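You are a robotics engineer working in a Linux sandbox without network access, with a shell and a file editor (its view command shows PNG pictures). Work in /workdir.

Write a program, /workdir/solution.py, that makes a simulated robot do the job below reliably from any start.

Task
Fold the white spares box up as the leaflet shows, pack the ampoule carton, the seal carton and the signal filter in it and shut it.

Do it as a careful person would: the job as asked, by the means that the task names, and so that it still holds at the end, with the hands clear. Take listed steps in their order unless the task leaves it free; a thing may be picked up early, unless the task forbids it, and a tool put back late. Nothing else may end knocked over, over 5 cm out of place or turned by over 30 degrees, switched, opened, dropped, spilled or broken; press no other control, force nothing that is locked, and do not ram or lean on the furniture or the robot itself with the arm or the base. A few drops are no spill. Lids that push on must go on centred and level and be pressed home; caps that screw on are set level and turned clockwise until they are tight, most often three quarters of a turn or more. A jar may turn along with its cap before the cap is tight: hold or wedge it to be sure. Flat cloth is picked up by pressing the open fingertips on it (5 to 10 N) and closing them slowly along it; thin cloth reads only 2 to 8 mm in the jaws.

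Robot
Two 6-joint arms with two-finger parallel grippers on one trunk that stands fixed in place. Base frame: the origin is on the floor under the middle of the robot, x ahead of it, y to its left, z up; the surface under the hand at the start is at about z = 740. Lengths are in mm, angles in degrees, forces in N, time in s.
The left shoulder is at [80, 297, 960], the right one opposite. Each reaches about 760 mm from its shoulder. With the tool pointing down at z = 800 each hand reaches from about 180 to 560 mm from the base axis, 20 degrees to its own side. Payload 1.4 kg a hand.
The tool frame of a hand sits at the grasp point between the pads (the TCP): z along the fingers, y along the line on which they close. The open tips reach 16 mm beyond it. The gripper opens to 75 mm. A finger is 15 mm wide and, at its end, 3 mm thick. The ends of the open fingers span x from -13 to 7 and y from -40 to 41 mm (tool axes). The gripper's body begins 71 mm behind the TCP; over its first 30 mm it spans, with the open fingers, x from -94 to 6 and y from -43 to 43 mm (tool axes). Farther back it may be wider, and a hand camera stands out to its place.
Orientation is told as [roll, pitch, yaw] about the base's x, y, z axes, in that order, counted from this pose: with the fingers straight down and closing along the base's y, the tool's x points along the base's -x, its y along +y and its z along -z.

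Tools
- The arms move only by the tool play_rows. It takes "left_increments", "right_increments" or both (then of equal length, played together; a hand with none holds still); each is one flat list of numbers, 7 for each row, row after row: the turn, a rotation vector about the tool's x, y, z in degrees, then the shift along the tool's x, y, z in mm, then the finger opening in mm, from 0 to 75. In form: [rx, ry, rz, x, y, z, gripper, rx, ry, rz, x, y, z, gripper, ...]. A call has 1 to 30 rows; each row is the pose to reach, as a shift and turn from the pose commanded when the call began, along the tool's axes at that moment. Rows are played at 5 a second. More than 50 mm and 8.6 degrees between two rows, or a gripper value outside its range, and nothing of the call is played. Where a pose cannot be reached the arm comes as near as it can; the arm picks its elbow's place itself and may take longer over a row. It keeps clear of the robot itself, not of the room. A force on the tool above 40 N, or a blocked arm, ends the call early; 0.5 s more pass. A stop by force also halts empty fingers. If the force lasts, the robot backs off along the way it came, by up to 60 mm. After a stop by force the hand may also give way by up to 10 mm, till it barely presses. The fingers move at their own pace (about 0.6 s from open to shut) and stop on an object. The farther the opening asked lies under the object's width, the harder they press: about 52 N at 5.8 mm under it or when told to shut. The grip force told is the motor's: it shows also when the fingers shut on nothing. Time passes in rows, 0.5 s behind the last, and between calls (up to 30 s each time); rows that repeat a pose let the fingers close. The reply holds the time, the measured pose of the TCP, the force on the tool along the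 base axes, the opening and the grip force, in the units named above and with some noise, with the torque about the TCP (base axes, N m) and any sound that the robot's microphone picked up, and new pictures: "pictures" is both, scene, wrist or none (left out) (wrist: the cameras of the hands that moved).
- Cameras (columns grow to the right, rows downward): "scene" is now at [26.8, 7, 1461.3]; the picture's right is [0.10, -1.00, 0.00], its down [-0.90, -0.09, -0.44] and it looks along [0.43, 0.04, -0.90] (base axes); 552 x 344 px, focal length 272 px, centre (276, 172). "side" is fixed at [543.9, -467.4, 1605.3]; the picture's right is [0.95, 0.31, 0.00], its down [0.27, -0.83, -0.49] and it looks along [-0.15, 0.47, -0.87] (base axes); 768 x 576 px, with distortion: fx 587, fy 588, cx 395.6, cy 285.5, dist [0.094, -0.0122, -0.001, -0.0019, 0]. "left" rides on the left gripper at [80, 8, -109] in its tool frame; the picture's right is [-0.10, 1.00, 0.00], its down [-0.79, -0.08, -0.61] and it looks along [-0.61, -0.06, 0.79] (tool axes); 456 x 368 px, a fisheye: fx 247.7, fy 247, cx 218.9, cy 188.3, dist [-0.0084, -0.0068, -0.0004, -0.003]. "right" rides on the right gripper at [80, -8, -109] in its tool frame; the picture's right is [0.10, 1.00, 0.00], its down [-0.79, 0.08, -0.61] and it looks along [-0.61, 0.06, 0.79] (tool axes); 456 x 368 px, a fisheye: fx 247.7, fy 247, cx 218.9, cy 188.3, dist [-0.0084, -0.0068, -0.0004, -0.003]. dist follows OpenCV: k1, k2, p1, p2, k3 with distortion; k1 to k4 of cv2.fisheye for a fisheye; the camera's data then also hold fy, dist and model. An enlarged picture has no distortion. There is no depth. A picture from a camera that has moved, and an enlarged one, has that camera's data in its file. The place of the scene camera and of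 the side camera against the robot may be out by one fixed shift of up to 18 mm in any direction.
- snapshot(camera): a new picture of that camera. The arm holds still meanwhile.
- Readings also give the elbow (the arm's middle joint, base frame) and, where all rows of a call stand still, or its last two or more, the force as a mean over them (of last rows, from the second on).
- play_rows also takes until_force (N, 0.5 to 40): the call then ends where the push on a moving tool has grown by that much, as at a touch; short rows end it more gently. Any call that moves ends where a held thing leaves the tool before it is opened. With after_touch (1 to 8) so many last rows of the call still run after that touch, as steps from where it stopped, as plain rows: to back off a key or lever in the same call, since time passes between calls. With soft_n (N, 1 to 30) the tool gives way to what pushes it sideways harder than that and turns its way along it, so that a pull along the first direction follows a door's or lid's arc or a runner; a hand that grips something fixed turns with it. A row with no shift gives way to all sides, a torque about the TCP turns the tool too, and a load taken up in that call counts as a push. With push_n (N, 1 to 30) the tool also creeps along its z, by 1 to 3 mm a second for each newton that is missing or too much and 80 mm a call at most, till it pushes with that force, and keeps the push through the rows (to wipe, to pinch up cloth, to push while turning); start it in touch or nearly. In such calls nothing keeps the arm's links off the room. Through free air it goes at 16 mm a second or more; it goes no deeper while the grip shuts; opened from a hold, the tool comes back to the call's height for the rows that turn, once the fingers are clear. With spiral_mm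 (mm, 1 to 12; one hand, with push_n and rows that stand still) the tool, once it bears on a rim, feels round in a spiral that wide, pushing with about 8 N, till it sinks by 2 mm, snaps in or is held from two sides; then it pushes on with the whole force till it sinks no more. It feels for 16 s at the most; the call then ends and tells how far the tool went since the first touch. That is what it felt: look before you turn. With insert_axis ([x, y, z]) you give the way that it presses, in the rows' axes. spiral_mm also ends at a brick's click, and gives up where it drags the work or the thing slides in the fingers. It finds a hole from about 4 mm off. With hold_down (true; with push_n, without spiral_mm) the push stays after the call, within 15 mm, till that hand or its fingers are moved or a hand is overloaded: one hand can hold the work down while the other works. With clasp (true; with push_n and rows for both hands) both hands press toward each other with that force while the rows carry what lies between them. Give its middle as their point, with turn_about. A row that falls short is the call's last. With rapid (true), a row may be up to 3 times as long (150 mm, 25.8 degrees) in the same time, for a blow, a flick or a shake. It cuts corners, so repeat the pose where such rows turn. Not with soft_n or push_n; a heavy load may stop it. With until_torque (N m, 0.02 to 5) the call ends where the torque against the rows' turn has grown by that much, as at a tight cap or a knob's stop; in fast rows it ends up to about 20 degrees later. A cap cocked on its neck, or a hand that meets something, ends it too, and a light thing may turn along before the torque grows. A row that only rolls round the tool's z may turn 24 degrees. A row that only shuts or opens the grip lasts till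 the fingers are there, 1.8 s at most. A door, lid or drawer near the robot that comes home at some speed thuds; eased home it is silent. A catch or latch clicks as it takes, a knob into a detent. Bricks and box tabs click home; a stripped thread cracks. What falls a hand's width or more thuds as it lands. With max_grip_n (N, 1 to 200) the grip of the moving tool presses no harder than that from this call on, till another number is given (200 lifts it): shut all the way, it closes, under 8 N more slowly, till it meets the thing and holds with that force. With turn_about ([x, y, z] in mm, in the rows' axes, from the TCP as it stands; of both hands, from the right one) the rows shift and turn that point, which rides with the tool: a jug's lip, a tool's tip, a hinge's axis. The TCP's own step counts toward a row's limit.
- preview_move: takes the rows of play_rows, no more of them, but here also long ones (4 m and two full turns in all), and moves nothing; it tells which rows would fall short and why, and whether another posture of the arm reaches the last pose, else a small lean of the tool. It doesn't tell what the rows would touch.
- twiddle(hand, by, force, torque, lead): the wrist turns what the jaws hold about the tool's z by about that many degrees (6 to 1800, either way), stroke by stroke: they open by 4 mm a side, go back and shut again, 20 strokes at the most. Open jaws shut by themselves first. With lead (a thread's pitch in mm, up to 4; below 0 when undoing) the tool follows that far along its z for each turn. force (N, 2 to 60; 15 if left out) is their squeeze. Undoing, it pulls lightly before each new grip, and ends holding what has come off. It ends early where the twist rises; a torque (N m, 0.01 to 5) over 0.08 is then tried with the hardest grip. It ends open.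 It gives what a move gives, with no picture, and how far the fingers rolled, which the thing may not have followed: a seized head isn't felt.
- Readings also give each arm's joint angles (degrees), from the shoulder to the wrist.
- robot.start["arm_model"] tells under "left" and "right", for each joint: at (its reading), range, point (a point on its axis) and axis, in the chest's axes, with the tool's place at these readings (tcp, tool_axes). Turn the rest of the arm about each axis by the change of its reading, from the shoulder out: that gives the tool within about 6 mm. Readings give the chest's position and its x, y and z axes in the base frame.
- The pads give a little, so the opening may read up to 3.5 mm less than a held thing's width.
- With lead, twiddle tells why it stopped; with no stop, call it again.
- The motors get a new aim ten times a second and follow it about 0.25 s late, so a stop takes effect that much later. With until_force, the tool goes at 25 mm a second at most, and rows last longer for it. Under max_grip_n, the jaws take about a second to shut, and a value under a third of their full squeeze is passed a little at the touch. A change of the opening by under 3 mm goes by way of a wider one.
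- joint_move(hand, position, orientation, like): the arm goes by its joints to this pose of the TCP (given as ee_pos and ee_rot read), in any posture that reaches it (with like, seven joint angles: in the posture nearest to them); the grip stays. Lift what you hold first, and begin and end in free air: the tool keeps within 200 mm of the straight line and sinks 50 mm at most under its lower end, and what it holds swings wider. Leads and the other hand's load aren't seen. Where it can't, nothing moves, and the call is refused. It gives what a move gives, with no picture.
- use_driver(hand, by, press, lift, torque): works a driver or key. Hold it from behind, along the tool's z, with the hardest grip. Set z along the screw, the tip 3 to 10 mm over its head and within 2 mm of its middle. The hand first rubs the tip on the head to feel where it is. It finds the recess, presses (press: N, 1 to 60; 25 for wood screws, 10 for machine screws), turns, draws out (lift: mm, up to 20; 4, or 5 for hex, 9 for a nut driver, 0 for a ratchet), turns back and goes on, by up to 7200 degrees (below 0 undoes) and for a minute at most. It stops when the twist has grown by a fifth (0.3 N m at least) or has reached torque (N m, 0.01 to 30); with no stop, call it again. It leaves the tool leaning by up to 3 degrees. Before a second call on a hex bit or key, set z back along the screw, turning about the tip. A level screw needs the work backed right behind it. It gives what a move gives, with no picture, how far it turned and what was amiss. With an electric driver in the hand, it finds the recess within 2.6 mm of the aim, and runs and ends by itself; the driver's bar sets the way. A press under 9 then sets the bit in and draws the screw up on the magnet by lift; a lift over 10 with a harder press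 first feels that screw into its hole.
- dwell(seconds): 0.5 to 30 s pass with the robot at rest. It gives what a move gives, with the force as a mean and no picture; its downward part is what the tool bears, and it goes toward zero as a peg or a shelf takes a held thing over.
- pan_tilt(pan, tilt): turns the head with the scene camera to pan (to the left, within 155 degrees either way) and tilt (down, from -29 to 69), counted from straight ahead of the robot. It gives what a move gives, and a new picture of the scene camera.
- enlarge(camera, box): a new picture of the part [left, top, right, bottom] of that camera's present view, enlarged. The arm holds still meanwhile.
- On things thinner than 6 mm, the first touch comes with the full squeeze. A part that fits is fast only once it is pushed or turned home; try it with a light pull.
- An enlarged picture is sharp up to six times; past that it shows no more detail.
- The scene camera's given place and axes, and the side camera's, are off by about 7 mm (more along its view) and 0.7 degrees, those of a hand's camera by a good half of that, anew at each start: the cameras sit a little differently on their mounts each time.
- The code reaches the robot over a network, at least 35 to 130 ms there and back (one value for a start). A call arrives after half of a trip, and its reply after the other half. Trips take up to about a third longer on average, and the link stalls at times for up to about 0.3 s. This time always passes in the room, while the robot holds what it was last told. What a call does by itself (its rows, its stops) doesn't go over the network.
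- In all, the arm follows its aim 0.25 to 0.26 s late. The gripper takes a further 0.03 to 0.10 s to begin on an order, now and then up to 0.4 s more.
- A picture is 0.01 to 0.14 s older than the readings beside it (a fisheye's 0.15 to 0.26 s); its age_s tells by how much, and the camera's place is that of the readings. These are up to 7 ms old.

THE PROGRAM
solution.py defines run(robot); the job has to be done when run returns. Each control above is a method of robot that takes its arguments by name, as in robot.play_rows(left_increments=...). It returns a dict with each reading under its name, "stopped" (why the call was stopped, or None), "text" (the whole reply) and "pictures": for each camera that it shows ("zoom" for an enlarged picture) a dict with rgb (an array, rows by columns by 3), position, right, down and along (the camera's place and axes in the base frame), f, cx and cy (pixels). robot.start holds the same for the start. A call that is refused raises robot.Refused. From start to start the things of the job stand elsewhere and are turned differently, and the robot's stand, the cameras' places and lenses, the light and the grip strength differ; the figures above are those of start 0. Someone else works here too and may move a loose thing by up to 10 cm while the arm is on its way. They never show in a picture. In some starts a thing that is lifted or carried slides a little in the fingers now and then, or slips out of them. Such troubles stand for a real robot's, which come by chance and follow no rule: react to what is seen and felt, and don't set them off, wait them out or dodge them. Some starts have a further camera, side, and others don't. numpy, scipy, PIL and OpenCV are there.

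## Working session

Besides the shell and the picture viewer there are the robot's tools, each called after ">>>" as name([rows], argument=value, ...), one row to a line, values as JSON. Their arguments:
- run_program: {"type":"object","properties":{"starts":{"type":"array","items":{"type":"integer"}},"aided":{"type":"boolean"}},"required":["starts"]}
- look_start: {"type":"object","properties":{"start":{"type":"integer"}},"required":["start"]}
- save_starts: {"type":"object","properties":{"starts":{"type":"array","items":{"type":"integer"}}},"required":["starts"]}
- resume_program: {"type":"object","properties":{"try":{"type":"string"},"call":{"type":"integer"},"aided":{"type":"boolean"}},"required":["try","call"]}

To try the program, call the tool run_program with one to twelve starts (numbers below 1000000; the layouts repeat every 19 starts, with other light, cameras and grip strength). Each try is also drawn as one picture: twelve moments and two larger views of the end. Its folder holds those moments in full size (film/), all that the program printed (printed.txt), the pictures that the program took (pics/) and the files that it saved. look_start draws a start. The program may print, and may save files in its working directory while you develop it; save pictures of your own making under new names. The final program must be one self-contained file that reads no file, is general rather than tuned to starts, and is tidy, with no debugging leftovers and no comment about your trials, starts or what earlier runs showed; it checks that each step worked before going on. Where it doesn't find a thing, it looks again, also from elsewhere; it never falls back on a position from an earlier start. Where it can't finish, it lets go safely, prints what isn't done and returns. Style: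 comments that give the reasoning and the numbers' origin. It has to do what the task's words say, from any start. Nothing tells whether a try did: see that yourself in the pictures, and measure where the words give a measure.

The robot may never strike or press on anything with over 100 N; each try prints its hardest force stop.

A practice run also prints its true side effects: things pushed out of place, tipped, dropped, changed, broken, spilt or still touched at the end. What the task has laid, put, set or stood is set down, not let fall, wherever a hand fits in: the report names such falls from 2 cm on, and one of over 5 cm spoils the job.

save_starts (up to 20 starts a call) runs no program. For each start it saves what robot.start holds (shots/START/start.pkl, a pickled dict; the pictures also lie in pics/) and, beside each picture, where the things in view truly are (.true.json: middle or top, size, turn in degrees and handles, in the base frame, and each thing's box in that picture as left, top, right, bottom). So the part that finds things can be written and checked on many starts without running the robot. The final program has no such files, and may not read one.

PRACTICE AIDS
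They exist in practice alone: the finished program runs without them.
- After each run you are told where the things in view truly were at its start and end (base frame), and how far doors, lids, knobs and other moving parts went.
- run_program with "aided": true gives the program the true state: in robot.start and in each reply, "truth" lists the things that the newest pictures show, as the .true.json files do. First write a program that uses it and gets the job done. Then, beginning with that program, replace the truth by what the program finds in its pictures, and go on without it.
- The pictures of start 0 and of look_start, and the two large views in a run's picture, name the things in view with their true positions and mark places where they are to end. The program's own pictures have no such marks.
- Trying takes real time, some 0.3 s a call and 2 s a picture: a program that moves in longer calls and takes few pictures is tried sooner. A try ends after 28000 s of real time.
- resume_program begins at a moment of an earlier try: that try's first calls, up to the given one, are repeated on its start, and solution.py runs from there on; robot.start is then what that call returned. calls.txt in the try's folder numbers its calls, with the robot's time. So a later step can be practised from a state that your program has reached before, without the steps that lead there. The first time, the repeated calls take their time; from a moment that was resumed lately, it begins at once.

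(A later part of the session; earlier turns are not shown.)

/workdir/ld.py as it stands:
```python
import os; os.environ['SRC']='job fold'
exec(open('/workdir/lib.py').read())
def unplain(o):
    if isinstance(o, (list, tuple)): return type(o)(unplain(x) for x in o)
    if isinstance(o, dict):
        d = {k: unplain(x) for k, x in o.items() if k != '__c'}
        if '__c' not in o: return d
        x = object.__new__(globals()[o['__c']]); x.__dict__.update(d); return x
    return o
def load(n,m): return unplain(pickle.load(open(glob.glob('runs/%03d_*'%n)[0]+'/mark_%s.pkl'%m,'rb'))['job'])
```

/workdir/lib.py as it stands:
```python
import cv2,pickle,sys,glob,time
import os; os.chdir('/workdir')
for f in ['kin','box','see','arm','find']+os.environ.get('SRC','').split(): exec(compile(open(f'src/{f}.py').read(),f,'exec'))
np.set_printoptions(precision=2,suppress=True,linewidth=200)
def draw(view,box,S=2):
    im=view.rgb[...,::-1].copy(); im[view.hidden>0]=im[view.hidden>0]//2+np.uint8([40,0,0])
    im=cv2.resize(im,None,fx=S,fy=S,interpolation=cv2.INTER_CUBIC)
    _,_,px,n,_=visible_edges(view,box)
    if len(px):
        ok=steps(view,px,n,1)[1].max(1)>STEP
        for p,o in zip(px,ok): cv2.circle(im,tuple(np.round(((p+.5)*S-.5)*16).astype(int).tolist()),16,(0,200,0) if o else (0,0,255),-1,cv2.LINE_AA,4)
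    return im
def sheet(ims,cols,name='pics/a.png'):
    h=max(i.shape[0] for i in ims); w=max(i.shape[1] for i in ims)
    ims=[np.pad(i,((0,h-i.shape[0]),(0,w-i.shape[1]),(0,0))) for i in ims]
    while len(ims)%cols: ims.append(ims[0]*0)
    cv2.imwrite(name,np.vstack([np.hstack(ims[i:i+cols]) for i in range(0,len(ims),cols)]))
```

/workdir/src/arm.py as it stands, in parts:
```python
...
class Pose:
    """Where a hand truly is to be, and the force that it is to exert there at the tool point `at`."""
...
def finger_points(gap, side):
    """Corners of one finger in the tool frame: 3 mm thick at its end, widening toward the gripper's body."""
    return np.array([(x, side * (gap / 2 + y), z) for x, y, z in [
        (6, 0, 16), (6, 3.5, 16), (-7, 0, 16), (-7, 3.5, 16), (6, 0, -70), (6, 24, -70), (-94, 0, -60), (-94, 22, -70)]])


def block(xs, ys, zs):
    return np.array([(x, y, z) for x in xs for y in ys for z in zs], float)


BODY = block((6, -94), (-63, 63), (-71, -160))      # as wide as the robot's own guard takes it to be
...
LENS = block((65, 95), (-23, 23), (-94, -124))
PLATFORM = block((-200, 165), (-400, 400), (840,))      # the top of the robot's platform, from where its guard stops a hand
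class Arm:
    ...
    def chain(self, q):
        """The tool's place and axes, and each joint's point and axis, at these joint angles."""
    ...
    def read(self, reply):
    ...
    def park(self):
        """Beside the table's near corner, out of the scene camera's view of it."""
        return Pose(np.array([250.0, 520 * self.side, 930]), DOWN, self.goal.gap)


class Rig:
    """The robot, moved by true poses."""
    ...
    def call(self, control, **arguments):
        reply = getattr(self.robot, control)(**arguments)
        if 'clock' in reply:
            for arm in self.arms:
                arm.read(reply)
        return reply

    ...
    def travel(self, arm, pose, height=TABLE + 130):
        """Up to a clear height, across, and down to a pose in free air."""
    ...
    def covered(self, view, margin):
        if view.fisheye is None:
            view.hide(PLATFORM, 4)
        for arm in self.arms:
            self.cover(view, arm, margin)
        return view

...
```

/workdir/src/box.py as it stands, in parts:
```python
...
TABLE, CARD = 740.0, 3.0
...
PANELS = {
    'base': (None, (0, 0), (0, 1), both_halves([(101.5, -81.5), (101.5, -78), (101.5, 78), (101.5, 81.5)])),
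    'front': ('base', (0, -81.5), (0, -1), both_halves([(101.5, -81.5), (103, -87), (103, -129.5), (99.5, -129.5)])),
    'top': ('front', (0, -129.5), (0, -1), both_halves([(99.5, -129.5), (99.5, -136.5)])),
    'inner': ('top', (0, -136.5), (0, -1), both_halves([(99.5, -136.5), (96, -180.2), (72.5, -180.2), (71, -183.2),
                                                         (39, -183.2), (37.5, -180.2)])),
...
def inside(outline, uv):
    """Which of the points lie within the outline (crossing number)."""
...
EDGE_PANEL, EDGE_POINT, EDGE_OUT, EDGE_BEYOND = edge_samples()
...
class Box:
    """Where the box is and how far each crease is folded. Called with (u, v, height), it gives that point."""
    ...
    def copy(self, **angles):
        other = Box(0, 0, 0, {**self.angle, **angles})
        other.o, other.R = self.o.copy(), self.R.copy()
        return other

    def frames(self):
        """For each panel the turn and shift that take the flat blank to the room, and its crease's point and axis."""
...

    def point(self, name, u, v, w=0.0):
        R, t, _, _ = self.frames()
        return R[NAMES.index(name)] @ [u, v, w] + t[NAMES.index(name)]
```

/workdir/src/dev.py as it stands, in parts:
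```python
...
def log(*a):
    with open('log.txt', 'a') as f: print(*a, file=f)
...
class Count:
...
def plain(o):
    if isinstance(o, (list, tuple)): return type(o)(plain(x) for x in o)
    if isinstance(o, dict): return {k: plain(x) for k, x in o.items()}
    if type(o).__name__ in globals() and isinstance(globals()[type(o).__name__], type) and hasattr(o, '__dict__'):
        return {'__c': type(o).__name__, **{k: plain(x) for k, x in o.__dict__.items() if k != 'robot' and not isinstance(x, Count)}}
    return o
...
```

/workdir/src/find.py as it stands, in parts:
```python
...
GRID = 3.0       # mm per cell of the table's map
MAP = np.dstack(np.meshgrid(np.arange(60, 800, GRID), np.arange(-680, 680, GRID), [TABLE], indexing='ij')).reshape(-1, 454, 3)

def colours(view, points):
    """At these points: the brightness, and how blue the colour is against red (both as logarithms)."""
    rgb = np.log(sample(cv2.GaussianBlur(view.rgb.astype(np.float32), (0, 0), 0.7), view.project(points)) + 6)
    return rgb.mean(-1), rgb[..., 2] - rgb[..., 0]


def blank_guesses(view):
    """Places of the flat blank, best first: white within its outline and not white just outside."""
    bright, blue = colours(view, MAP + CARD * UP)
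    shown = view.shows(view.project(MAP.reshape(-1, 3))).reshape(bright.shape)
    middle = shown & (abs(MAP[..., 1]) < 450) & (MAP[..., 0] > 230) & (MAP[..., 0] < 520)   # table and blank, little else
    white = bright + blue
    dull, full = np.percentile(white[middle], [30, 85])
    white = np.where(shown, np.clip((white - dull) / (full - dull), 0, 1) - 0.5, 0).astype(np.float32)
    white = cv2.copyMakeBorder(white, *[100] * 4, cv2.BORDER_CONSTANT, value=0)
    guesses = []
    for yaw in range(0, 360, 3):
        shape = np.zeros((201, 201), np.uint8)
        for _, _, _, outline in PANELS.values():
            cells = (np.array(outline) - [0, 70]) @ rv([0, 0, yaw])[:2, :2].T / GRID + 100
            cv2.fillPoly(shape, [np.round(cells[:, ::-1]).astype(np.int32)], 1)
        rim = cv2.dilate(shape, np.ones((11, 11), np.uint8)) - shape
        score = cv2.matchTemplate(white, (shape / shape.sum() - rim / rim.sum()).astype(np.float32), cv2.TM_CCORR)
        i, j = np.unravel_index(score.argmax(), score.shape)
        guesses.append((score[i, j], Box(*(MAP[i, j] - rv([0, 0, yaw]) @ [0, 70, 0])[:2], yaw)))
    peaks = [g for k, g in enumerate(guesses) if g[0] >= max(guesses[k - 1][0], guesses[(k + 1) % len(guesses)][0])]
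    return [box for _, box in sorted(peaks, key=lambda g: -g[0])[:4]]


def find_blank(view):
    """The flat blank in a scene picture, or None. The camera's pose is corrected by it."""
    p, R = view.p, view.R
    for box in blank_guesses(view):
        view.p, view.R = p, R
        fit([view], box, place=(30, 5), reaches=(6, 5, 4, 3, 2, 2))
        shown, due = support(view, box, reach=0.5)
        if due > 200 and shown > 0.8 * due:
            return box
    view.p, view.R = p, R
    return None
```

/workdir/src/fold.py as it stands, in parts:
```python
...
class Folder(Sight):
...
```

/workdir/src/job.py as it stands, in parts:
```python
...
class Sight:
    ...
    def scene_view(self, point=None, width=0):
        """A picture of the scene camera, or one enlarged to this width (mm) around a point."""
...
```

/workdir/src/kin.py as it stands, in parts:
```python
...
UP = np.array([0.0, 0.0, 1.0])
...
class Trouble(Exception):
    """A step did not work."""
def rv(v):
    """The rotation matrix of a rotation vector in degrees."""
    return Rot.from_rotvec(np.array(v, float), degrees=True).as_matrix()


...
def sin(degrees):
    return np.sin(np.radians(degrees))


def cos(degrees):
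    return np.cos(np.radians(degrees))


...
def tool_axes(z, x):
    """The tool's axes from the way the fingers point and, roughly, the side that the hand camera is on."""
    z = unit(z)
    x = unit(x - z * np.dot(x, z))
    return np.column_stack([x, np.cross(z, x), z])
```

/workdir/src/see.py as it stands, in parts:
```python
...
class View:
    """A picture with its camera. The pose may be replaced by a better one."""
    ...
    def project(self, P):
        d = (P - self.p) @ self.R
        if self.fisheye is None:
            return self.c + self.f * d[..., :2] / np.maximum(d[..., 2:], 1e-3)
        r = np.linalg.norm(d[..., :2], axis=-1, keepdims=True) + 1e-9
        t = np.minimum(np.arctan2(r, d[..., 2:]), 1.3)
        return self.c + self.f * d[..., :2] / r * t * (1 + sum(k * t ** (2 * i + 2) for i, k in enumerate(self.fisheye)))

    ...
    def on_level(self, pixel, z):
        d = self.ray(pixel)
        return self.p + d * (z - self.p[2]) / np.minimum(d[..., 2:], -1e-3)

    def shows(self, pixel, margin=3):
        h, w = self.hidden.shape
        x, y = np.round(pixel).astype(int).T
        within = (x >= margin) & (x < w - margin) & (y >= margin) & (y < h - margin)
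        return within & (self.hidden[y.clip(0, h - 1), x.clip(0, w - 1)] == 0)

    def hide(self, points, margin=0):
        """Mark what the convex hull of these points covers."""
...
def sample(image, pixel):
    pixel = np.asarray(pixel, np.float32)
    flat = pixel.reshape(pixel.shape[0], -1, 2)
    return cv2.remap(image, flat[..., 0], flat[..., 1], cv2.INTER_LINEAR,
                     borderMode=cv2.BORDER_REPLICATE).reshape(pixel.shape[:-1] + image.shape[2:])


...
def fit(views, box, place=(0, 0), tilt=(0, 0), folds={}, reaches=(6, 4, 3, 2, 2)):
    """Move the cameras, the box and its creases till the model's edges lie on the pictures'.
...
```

View /workdir/pics/a.png

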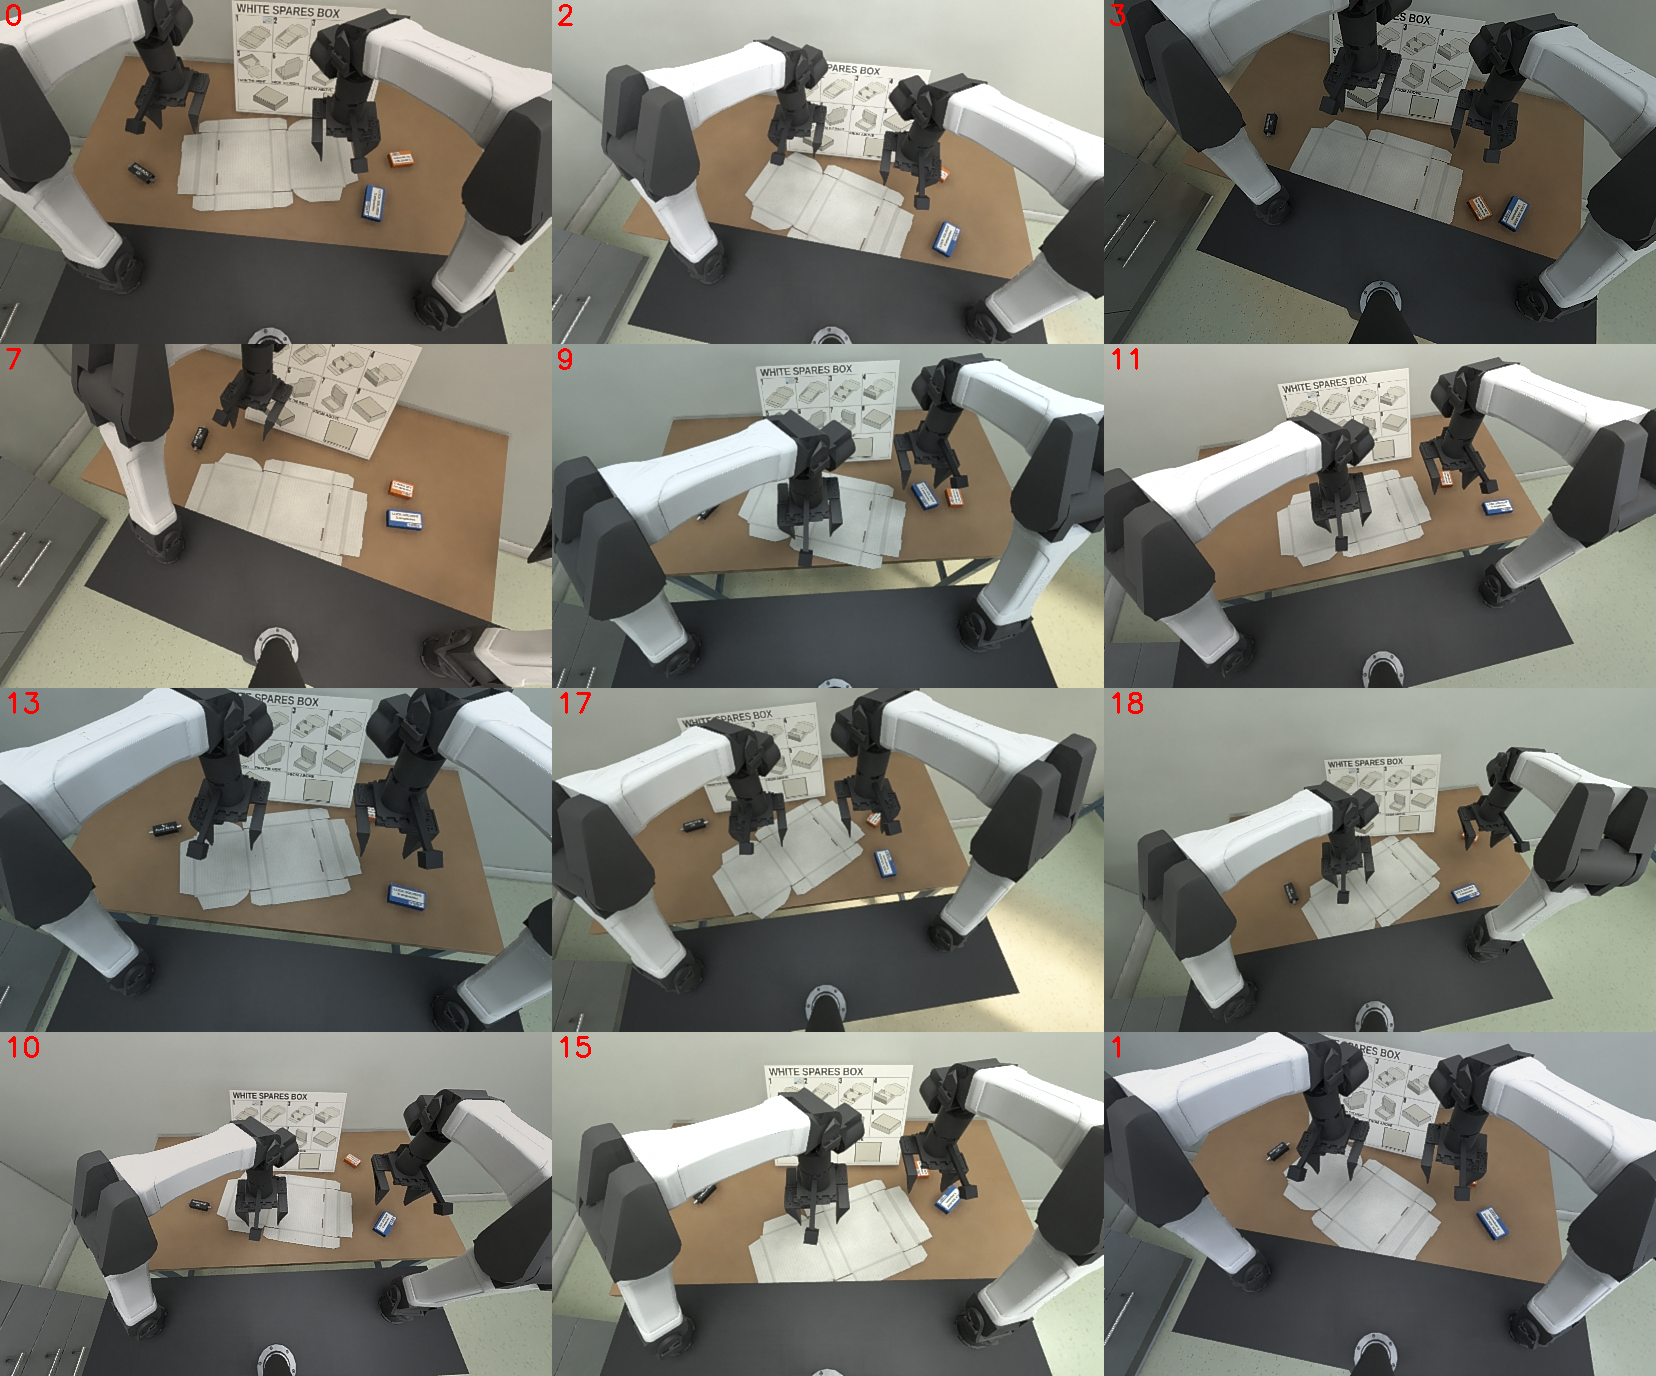

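>>> save_starts(starts=[19,20,21,22,23,24,25,26,27,28,29,30,31,32,33,34,35,36,37,38])

```text
shots/19: start.pkl, pics/000_scene.true.json, pics/000_right.true.json, pics/000_left.true.json, pics/000_side.true.json
shots/20: start.pkl, pics/000_scene.true.json, pics/000_right.true.json, pics/000_left.true.json, pics/000_side.true.json
shots/21: start.pkl, pics/000_scene.true.json, pics/000_right.true.json, pics/000_left.true.json, pics/000_side.true.json
shots/22: start.pkl, pics/000_scene.true.json, pics/000_right.true.json, pics/000_left.true.json, pics/000_side.true.json
shots/23: start.pkl, pics/000_scene.true.json, pics/000_right.true.json, pics/000_left.true.json, pics/000_side.true.json
shots/24: start.pkl, pics/000_scene.true.json, pics/000_right.true.json, pics/000_left.true.json, pics/000_side.true.json
shots/25: start.pkl, pics/000_scene.true.json, pics/000_right.true.json, pics/000_left.true.json, pics/000_side.true.json
shots/26: start.pkl, pics/000_scene.true.json, pics/000_right.true.json, pics/000_left.true.json, pics/000_side.true.json
shots/27: start.pkl, pics/000_scene.true.json, pics/000_right.true.json, pics/000_left.true.json, pics/000_side.true.json
shots/28: start.pkl, pics/000_scene.true.json, pics/000_right.true.json, pics/000_left.true.json, pics/000_side.true.json
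shots/29: start.pkl, pics/000_scene.true.json, pics/000_right.true.json, pics/000_left.true.json, pics/000_side.true.json
shots/30: start.pkl, pics/000_scene.true.json, pics/000_right.true.json, pics/000_left.true.json, pics/000_side.true.json
shots/31: start.pkl, pics/000_scene.true.json, pics/000_right.true.json, pics/000_left.true.json, pics/000_side.true.json
shots/32: start.pkl, pics/000_scene.true.json, pics/000_right.true.json, pics/000_left.true.json, pics/000_side.true.json
shots/33: start.pkl, pics/000_scene.true.json, pics/000_right.true.json, pics/000_left.true.json, pics/000_side.true.json
shots/34: start.pkl, pics/000_scene.true.json, pics/000_right.true.json, pics/000_left.true.json, pics/000_side.true.json
shots/35: start.pkl, pics/000_scene.true.json, pics/000_right.true.json, pics/000_left.true.json, pics/000_side.true.json
shots/36: start.pkl, pics/000_scene.true.json, pics/000_right.true.json, pics/000_left.true.json, pics/000_side.true.json
shots/37: start.pkl, pics/000_scene.true.json, pics/000_right.true.json, pics/000_left.true.json, pics/000_side.true.json
shots/38: start.pkl, pics/000_scene.true.json, pics/000_right.true.json, pics/000_left.true.json, pics/000_side.true.json
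```

```bash
cd /workdir; cat > sv.py <<'EOF'
exec(open('/workdir/ld.py').read())
import json,types
def start(n):
    st=pickle.load(open('shots/%d/start.pkl'%n,'rb')); rig=Rig(types.SimpleNamespace(start=st)); o={}
    for f in glob.glob('shots/%d/pics/*.true.json'%n):
        t=json.load(open(f)); t=t if isinstance(t,list) else t.get('things',t)
        for x in t: o[x['name']]=x
    return rig,rig.covered(View(st['pictures']['scene'],(12,0.7)),6),o
EOF
cat > t.py <<'EOF'
exec(open('sv.py').read())
ims=[]
for n in range(39):
    rig,v,o=start(n); row=[]
    rgb=np.log(v.rgb.astype(np.float32)+4)
    b=o['white spares box']['centre']; pts=np.array([[x,y,740] for x in range(260,560,10) for y in list(range(-560,-330,10))+list(range(400,560,10))],float)
    px=v.project(pts); px=px[v.shows(px)]; tb=np.median(sample(rgb,px[:,None])[:,0],0)
    w=sample(rgb,v.project(np.array([[b]],float)))[0,0]
    s='%2d tb %.2f %.2f %.2f w %.2f %.2f %.2f'%(n,tb.mean(),tb[2]-tb[0],tb[1]-tb[0],w.mean()-tb.mean(),(w-tb)[2]-(w-tb)[0],(w-tb)[1]-(w-tb)[0])
    for k in ('ampoule carton','seal carton','signal filter'):
        if k in o and 'centre' in o[k]:
            p=v.project(np.array(o[k]['centre'],float))
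            if v.shows(p[None],12)[0]:
                c=cv2.getRectSubPix(v.rgb,(48,48),tuple(map(float,p))); d=(np.log(c.astype(np.float32)+4)-tb)[12:36,12:36].reshape(-1,3)
                s+=' | %s br %.2f/%.2f gr %.2f L %.2f'%(k[:4],*np.percentile(d[:,2]-d[:,0],[3,97]),np.percentile(d[:,1]-d[:,0],3),np.percentile(d.mean(1),5))
                ims.append(cv2.resize(c[...,::-1],None,fx=2,fy=2,interpolation=cv2.INTER_CUBIC))
    if n%3==0: print(s)
sheet(ims,16)
EOF
python3 t.py
```

```text
 0 tb 4.53 -0.52 -0.22 w 0.74 0.41 0.19 | ampo br 0.08/1.24 gr 0.01 L -0.54 | sign br -0.03/0.47 gr -0.02 L -0.82
 3 tb 4.20 -0.41 -0.15 w 0.71 0.38 0.18 | ampo br -0.04/1.53 gr -0.04 L -1.28 | seal br -1.69/0.38 gr -0.63 L -1.30
 6 tb 4.95 -0.47 -0.17 w 0.50 0.41 0.17
 9 tb 4.62 -0.38 -0.14 w -0.21 0.47 0.23
12 tb 4.73 -0.43 -0.17 w 0.60 0.39 0.18 | ampo br -0.03/1.29 gr -0.01 L -0.28 | seal br -0.90/0.39 gr -0.42 L -0.56
15 tb 4.90 -0.44 -0.16 w 0.56 0.40 0.18
18 tb 4.65 -0.45 -0.18 w 0.61 0.41 0.20 | ampo br 0.01/1.28 gr 0.00 L -0.35
21 tb 4.72 -0.28 -0.09 w 0.70 0.39 0.17 | ampo br 0.01/1.35 gr 0.00 L -0.69
24 tb 4.83 -0.53 -0.21 w 0.60 0.43 0.20Traceback (most recent call last):
  File "/workdir/t.py", line 7, in <module>
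    px=v.project(pts); px=px[v.shows(px)]; tb=np.median(sample(rgb,px[:,None])[:,0],0)
                                                        ~~~~~~^^^^^^^^^^^^^^^^
  File "see", line 62, in sample
ValueError: cannot reshape array of size 0 into shape (0,newaxis,2)
```

View /workdir/pics/a.png

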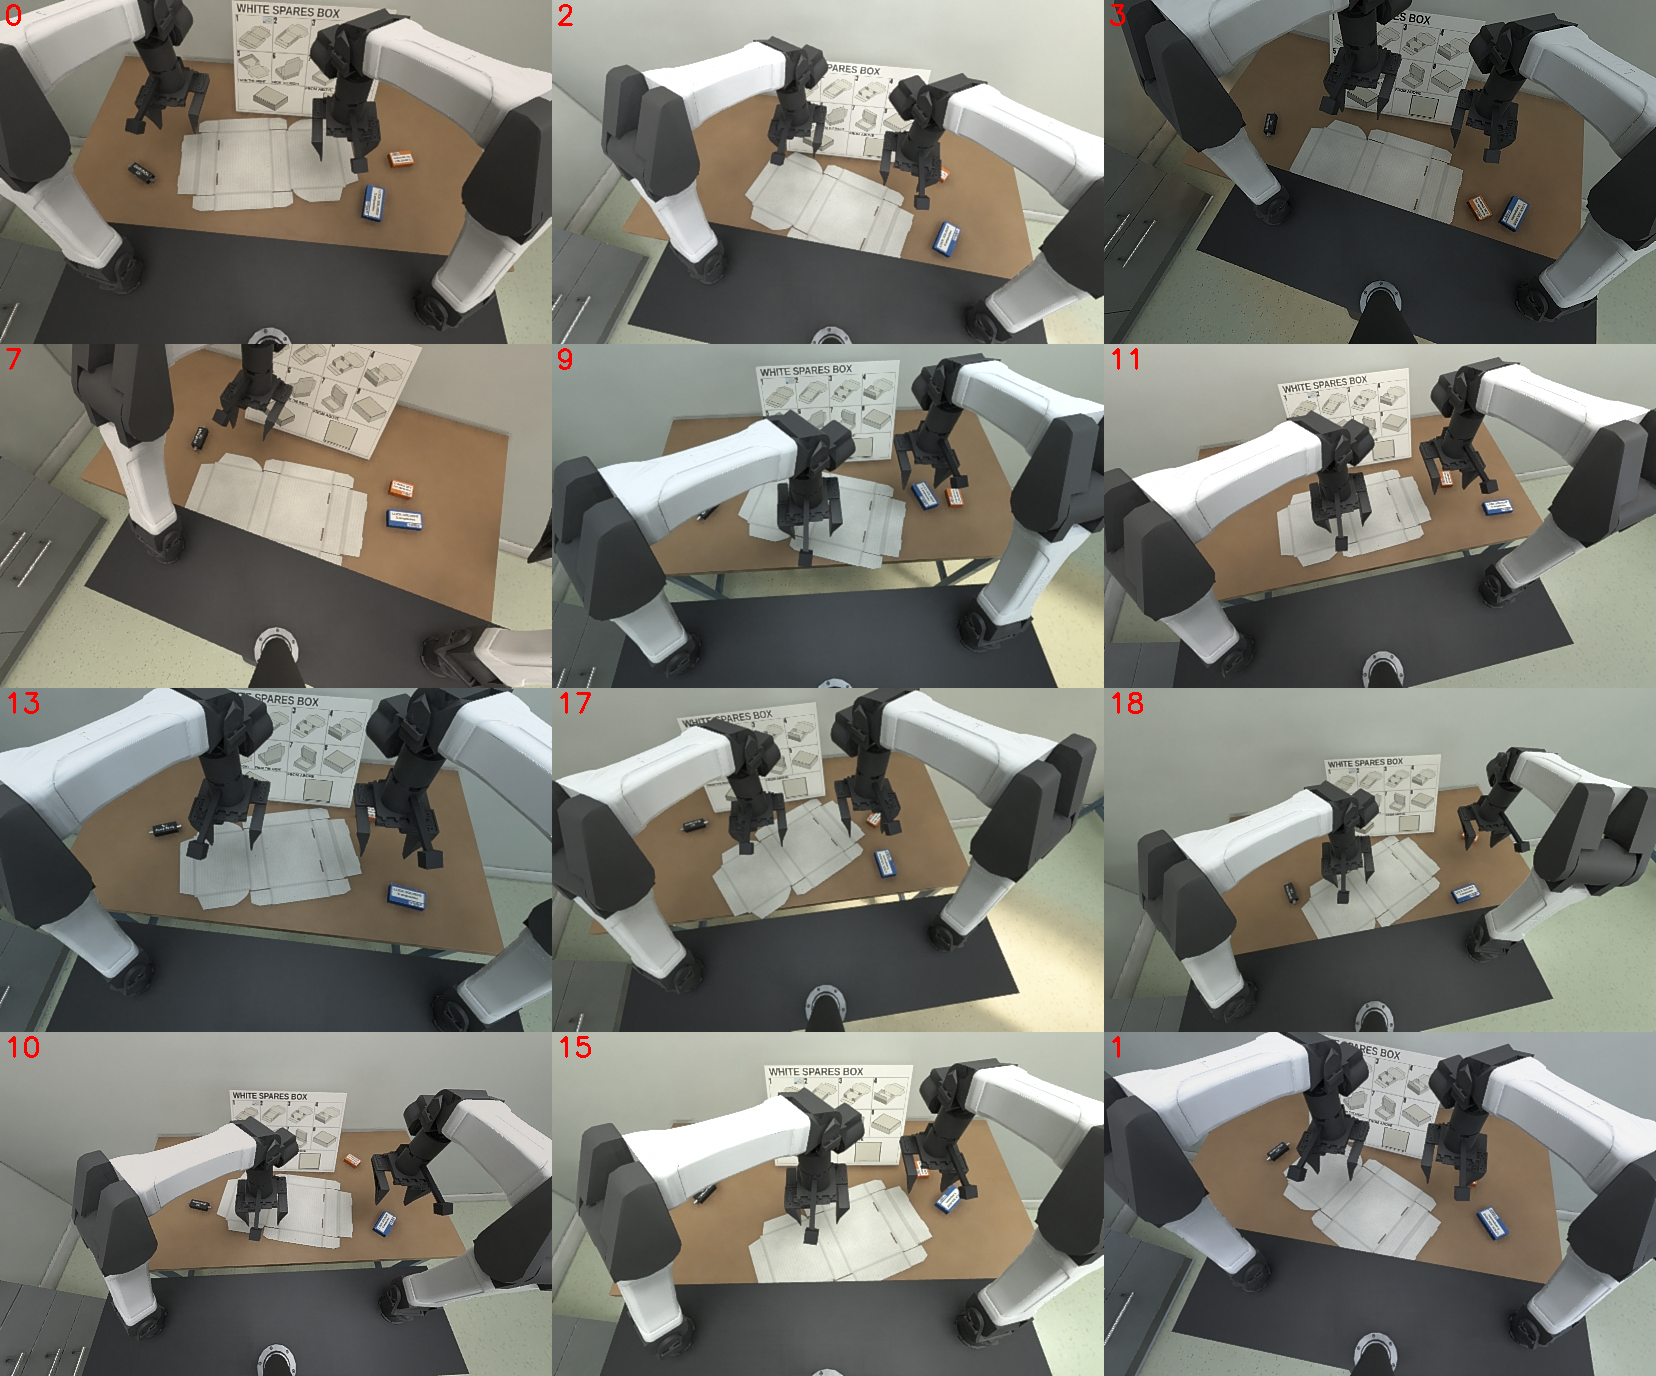

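```bash
cd /workdir; cat >> src/find.py <<'EOF'


def logs(view):
    """The picture as logarithms: brightness, blue against red, green against red."""
    r, g, b = np.log(view.rgb.astype(np.float32) + 4).transpose(2, 0, 1)
    return (r + g + b) / 3, b - r, g - r


# Length and width. Of the filter it is the black body, without the two bright sockets. All three are 20 mm high.
ITEMS = {'ampoule carton': (92, 48), 'seal carton': (62, 42), 'signal filter': (70, 30)}
ITEM_HEIGHT = 20.0


@dataclass
class Item:
    p: np.ndarray       # its middle
    yaw: float          # of its length


def item_pixels(view, name):
    """Where the picture has an item's colour. Blue against red is about 0 for white and black, and -0.45 for the table."""
    bright, blue, green = logs(view)
    if name == 'ampoule carton':
        return blue > 0.4
    if name == 'seal carton':
        return (blue < -0.85) & (green < -0.42)
    return (bright < np.percentile(bright[view.hidden == 0], 70) - 0.8) & (blue > -0.27) & (blue < 0.3)


def find_items(view, name):
    """Patches that have an item's colour and outline, the best first."""
    mask = cv2.morphologyEx((item_pixels(view, name) & (view.hidden == 0)).astype(np.uint8), cv2.MORPH_CLOSE, np.ones((5, 5), np.uint8))
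    ways = np.arange(0, 180, 5)
    normals = np.column_stack([cos(ways), sin(ways)])
    yaws = np.arange(0, 180.0)[:, None]
    length, width = ITEMS[name]
    found = []
    for contour in cv2.findContours(mask, cv2.RETR_EXTERNAL, cv2.CHAIN_APPROX_NONE)[0]:
        if len(contour) < 16:
            continue
        outline = view.on_level(contour[:, 0], TABLE + ITEM_HEIGHT / 2)
        # Seen askew, a block looks like its footprint smeared along the line of sight. Compare the widths in all directions.
        sight = outline.mean(0) - view.p
        reach = outline[:, :2] @ normals.T
        widths = np.ptp(reach, axis=0) - abs(normals @ sight[:2] * ITEM_HEIGHT / sight[2])
        misses = widths - length * abs(cos(ways - yaws)) - width * abs(sin(ways - yaws))
        best = misses.std(1).argmin()
        miss = np.hypot(misses[best].std(), misses[best].mean() / 2)
        if miss < 6:
            middle = np.linalg.lstsq(normals, (reach.max(0) + reach.min(0)) / 2, rcond=None)[0]
            found.append((miss, Item(np.r_[middle, TABLE + ITEM_HEIGHT / 2], yaws[best, 0])))
        if DEBUG and abs(misses[best].mean()) < 30: print('   ', name, outline.mean(0), yaws[best], misses[best].std(), misses[best].mean())  # DEV
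    return [item for _, item in sorted(found, key=lambda f: f[0])]
DEBUG = False  # DEV
EOF
cat > t.py <<'EOF'
exec(open('sv.py').read())
ims=[]
for n in range(39):
    rig,v,o=start(n); v.hidden[:]=0; v.hide(PLATFORM,4); s='%2d'%n
    for k in ITEMS:
        f=find_items(v,k); t=o.get(k)
        if t is None: s+=' | ?'; continue
        s+=' | '+' '.join(('%d,%d,%d'%(*(i.p-t['centre'])[:2],(i.yaw-t['yaw']+90)%180-90)) if np.linalg.norm(i.p-t['centre'])<60 else 'X' for i in f)
        if not f:
            c=cv2.getRectSubPix(v.rgb,(48,48),tuple(map(float,v.project(np.array(t['centre'],float))))); ims.append(cv2.resize(c[...,::-1],None,fx=2,fy=2,interpolation=cv2.INTER_CUBIC))
    print(s,end='   ' if n%2==0 else '\n')
z=cv2.imread('runs/049_start16/pics/644_zoom.png'); print(z.shape)
sheet(ims,16)
EOF
python3 t.py
```

```text
 0 |  |  |     1 |  |  | 
 2 |  |  |     3 | 7,-2,1 |  | 14,0,0
 4 |  |  |     5 |  |  | 
 6 |  |  |     7 |  |  | 
 8 |  |  |     9 |  |  | 
10 |  |  |    11 |  |  | 
12 |  |  |    13 | 9,-14,0 |  | 
14 |  |  |    15 |  |  | 
16 | 10,-20,-1 |  | 12,0,-3   17 |  |  | 
18 |  |  |    19 |  |  | 
20 |  |  |    21 |  |  | 
22 | 18,5,1 |  | 14,25,-2   23 |  |  | 
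24 |  |  |    25 |  |  | 
26 |  |  |    27 |  |  | 
28 |  |  |    29 |  |  | 
30 |  |  |    31 |  |  | 
32 |  |  |    33 |  |  | X X
34 |  |  |    35 |  |  | 
36 |  |  |    37 |  |  | 
38 | 0,-6,3 |  | 5,-2,2   (344, 552, 3)
```

```bash
cd /workdir; python3 - <<'EOF'
s=open('src/find.py').read()
a=s.index('def colours('); b=s.index('def blank_guesses')
s=s[:a]+'''def logs(view):
    """The picture as logarithms, which take the light's level out: brightness, blue against red, green against red."""
    r, g, b = np.log(view.rgb.astype(np.float32) + 4).transpose(2, 0, 1)
    return np.dstack([(r + g + b) / 3, b - r, g - r])


def table_map(view):
    """The same laid out on the table, and where it shows."""
    pixel = view.project(MAP + CARD * UP)
    shown = view.shows(pixel.reshape(-1, 2)).reshape(MAP.shape[:2])
    return *sample(cv2.GaussianBlur(logs(view), (0, 0), 0.7), pixel).transpose(2, 0, 1), shown


def stencil(outlines, yaw):
    """Outlines (mm), turned and drawn at the map's scale about the middle of a square."""
    shape = np.zeros((201, 201), np.uint8)
    for outline in outlines:
        cells = np.array(outline) @ rv([0, 0, yaw])[:2, :2].T / GRID + 100
        cv2.fillPoly(shape, [np.round(cells[:, ::-1]).astype(np.int32)], 1)
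    return shape


def best_match(image, plus, minus):
    """Where on the map the mean under one stencil most exceeds that under another, and by how much."""
    padded = cv2.copyMakeBorder(image.astype(np.float32), *[100] * 4, cv2.BORDER_CONSTANT, value=0)
    score = cv2.matchTemplate(padded, (plus / plus.sum() - minus / minus.sum()).astype(np.float32), cv2.TM_CCORR)
    return score.max(), MAP[np.unravel_index(score.argmax(), score.shape)]


def whiteness(view):
    """On the map: 0.5 for white card, -0.5 for the table, 0 where it is hidden."""
    bright, blue, _, shown = table_map(view)
    middle = shown & (abs(MAP[..., 1]) < 450) & (MAP[..., 0] > 230) & (MAP[..., 0] < 520)   # table and blank, little else
    dull, full = np.percentile((bright + blue)[middle], [30, 85])
    return np.where(shown, np.clip((bright + blue - dull) / (full - dull), 0, 1) - 0.5, 0)


def blank_guesses(view):
    """Places of the flat blank, best first: white within its outline and not white just outside."""
    white, guesses = whiteness(view), []
    for yaw in range(0, 360, 3):
        shape = stencil([np.subtract(outline, [0, 70]) for _, _, _, outline in PANELS.values()], yaw)
        score, p = best_match(white, shape, cv2.dilate(shape, np.ones((11, 11), np.uint8)) - shape)
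        guesses.append((score, Box(*(p - rv([0, 0, yaw]) @ [0, 70, 0])[:2], yaw)))
    peaks = [g for k, g in enumerate(guesses) if g[0] >= max(guesses[k - 1][0], guesses[(k + 1) % len(guesses)][0])]
    return [box for _, box in sorted(peaks, key=lambda g: -g[0])[:4]]


'''+s[s.index('def find_blank'):]
a=s.index('def logs(view):',s.index('def find_blank')); b=s.index('# Length and width.')
s=s[:a]+'''def rectangle(x0, x1, y0, y1):
    return [(x0, y0), (x1, y0), (x1, y1), (x0, y1)]


class Surroundings:
    """The table, as far as it shows, and the leaflet: a card 420 mm wide and 265 high that leans back by 20 degrees."""

    def __init__(self, view, box):
        bright, blue, green, shown = table_map(view)
        covered = inside(cv2.convexHull(box.edges()[:, :2].astype(np.float32))[:, 0], MAP[..., :2].reshape(-1, 2)).reshape(shown.shape)
        around = cv2.dilate(covered.astype(np.uint8), np.ones((31, 31), np.uint8)).astype(bool) & shown & ~covered
        brown = shown & (np.hypot(blue - np.median(blue[around]), 2 * (green - np.median(green[around]))) < 0.13)
        brown = cv2.morphologyEx(brown.astype(np.uint8), cv2.MORPH_OPEN, np.ones((7, 7), np.uint8)).astype(bool)
        labels = cv2.connectedComponents((brown | covered).astype(np.uint8))[1]
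        self.table = cv2.convexHull(MAP[brown & (labels == labels[covered][0])][:, :2].astype(np.float32))
        # Its foot: white beyond it, table before it and to both sides.
        white = whiteness(view) * ~covered
        card, bare = [rectangle(0, 30, -210, 210)], [rectangle(-18, -3, -210, 210), rectangle(-18, 30, 225, 260), rectangle(-18, 30, -260, -225)]
        score, self.foot, yaw = max(((*best_match(white, stencil(card, yaw), stencil(bare, yaw)), yaw) for yaw in range(-30, 31)), key=lambda m: m[0])
        self.R = rv([0, 0, yaw])
        if score < 0.3:
            raise Trouble('the leaflet was not found')

    def on_table(self, p):
        """How far a point lies within the table's edge."""
        return cv2.pointPolygonTest(self.table, (float(p[0]), float(p[1])), True)

    def off_leaflet(self, points):
        """How far the nearest of these points is from the leaflet."""
        depth, across, height = ((points - self.foot) @ self.R).T
        return np.max([height * sin(20) - depth * cos(20), abs(across) - 210, height - 265], 0).min()


'''+s[b:]
s=s.replace("bright, blue, green = logs(view)\n    if name","bright, blue, green = logs(view).transpose(2, 0, 1)\n    if name")
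s=s.replace('def item_pixels(','''def item_guesses(view, name, around):
    """Where the table has most of an item's colour. Its coloured rim is only a pixel wide here, too little for a fit."""
    bright, blue, green, shown = table_map(view)
    score = {'ampoule carton': blue - 0.15, 'seal carton': -0.7 - blue, 'signal filter': np.median(bright[shown]) - 0.5 - bright}[name]
    score = cv2.GaussianBlur((score.clip(0) * shown).astype(np.float32), (0, 0), 15 / GRID)
    peaks = np.argwhere((score == cv2.dilate(score, np.ones((31, 31), np.uint8))) & (score > 0))
    places = [MAP[i, j] for i, j in sorted(peaks, key=lambda ij: -score[ij[0], ij[1]])]
    return [p for p in places if around.on_table(p) > -10 and around.off_leaflet(p[None]) > 0][:3]


def item_pixels(''')
open('src/find.py','w').write(s)
s=open('src/box.py').read()
s=s.replace("    def point(self, name, u, v, w=0.0):",'''    def edges(self):
        """Points along all edges and creases."""
        R, t, _, _ = self.frames()
        return np.einsum('nij,nj->ni', R[EDGE_PANEL], EDGE_POINT) + t[EDGE_PANEL]

    def point(self, name, u, v, w=0.0):''')
open('src/box.py','w').write(s)
EOF
cat > t.py <<'EOF'
exec(open('sv.py').read())
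ims=[]
for n in range(0,39):
    rig,v,o=start(n); v.hidden[:]=0; v.hide(PLATFORM,4)
    for a in rig.arms:
        for side in (-1,1): v.hide(a.point(finger_points(a.gap,side)),3)
        v.hide(a.point(BODY),3); v.hide(a.point(LENS),3); P=a.chain(a.q)[2]
        for p,q in zip(P[0:4],P[1:5]): v.hide(np.r_[p+block(*[(-38,38)]*3),q+block(*[(-38,38)]*3)],1)
    t=o['white spares box']; B=Box(*t['centre'][:2],t['yaw']); s='%2d'%n
    try: S=Surroundings(v,B)
    except Trouble as e: print(n,e); continue
    for k in ITEMS:
        g=item_guesses(v,k,S); t=o.get(k); d=[np.linalg.norm(p-t['centre'])<50 for p in g] if t else []
        s+=' %s'%(d.index(True) if True in d else 'h' if t is None or not v.shows(v.project(np.array([t['centre']],float)))[0] else 'MISS')
    print(s,S.foot[:2].round(),round(np.degrees(np.arctan2(S.R[1,0],S.R[0,0]))),end='  |  ' if n%3<2 else '\n')
    if n<19 and n not in (4,6,8):
        im=sample(v.rgb,v.project(MAP))[...,::-1].copy(); im[~table_map(v)[3]]//=3
        cell=lambda p:((np.array(p)[...,:2]-MAP[0,0,:2])/GRID)[...,::-1].astype(np.int32)
        cv2.polylines(im,[cell(S.table[:,0])],True,(0,255,0),1); cv2.polylines(im,[cell([S.foot+S.R@[0,y,0] for y in (-210,210)])],False,(0,0,255),1)
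        im=im[::-1,::-1].copy(); cv2.putText(im,str(n),(4,24),0,0.8,(0,0,255),2); ims.append(cv2.resize(im,None,fx=.8,fy=.8,interpolation=cv2.INTER_AREA))
sheet(ims,4)
EOF
python3 t.py
```

```text
 0 0 0 0 [585. -14.] 1  |   1 0 h h [549. -62.] -11  |   2 0 h h [501. 133.] 3
 3 MISS MISS MISS [495. 199.] 7  |  4 the leaflet was not found
 5 0 0 1 [552.  34.] 3
 6 h h h [228.  40.] -3  |   7 0 0 0 [561. 130.] -1  |   8 0 0 h [231.  49.] 1
 9 MISS h h [273. -83.] 1  |  10 0 0 h [291. -41.] -14  |  11 0 0 h [270. -14.] 3
12 0 0 h [246.  52.] 7  |  13 0 h 0 [285.  43.] 13  |  14 0 0 0 [516.  58.] 14
15 the leaflet was not found
16 0 h 0 [558. -56.] 1  |  17 the leaflet was not found
18 0 0 h [ 573. -146.] -6  |  19 0 0 0 [270.  40.] 10  |  20 0 1 0 [561. 172.] -6
21 MISS h h [495. 112.] 4  |  22 0 0 h [513. 199.] 7  |  23 MISS 0 h [258. -44.] -15
24 0 0 h [528.  22.] 16  |  25 MISS 0 0 [231.  40.] -4  |  26 0 h MISS [543. 142.] 4
27 0 0 2 [228.  55.] 0  |  28 0 0 h [660. -47.] 1  |  29 0 h h [297. -44.] -13
30 0 0 h [270. -11.] 3  |  31 h h h [240.  40.] 5  |  32 0 h h [276.  43.] 12
33 0 h h [480.  49.] 27  |  34 0 0 h [ 573. -113.] 1  |  35 0 h 0 [234.  10.] -4
36 the leaflet was not found
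37 0 0 0 [ 582. -152.] -5  |  38 0 0 0 [270.  40.] 10
```

View /workdir/pics/a.png

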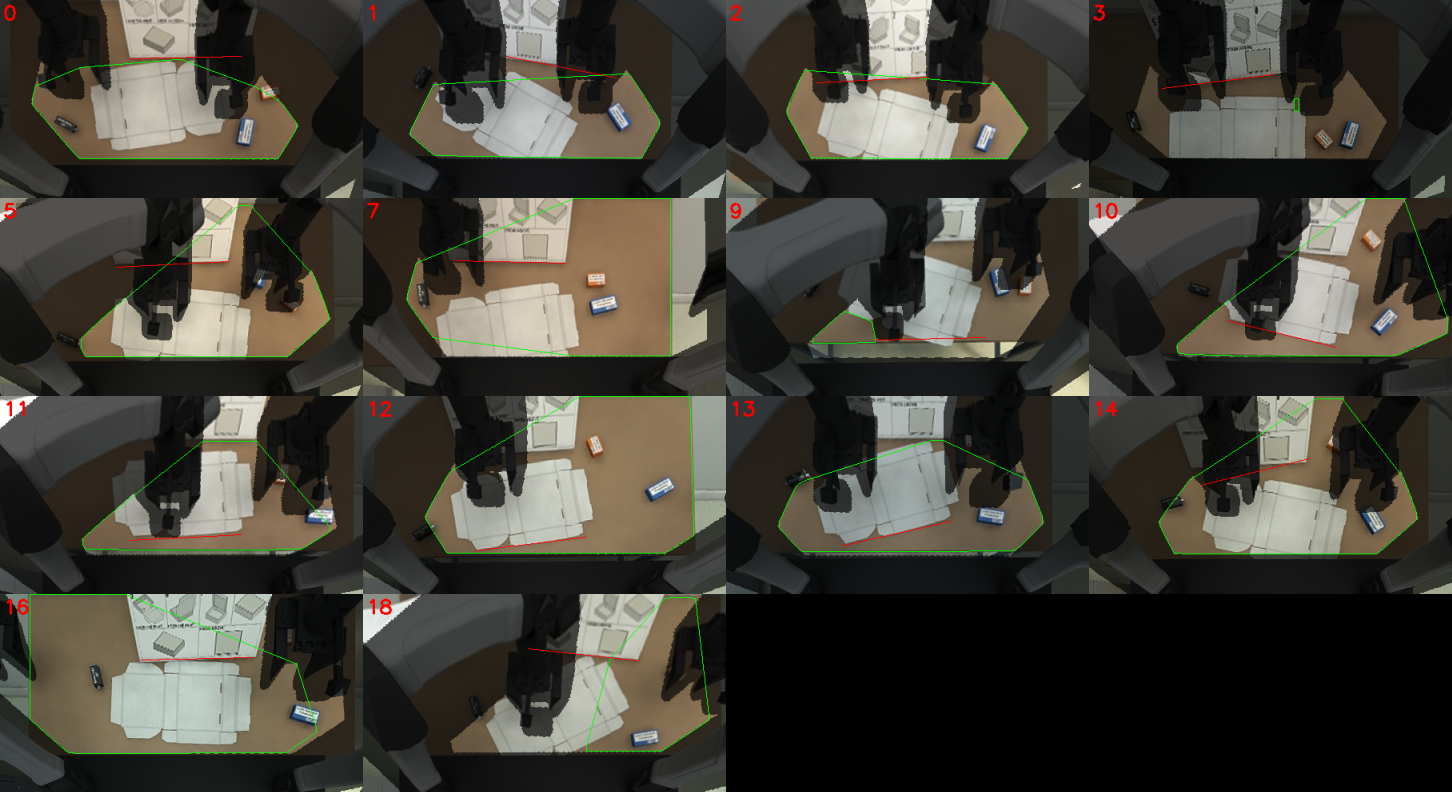

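```bash
cd /workdir; cat > t_sv.py <<'EOF'
def run(robot):
    J=Folder(Count(robot)); rig=J.rig; out={}
    for a in rig.arms: rig.travel(a,a.park())
    rig.call('pan_tilt',pan=0,tilt=62); J.scene_error=np.zeros(3),np.eye(3)
    J.scene=v=J.scene_view(); T0=dict(Count.truth); out['full']=v.__dict__.copy(); out['truth']=T0
    for k in ITEMS:
        if k in T0: out[k]=J.scene_view(np.array(T0[k]['centre'],float),240).__dict__.copy()
    for o in out.values(): o.pop('level',None)
    pickle.dump((out,plain(rig)),open('sv.pkl','wb'))
    rig.call('pan_tilt',pan=150,tilt=-29)
    for a in rig.arms: rig.travel(a,Pose(np.array([120,a.side*640.,1000]),tool_axes([0,a.side,-.1],UP),75))
EOF
./mk t_sv.py
```

```text
(no output)
```

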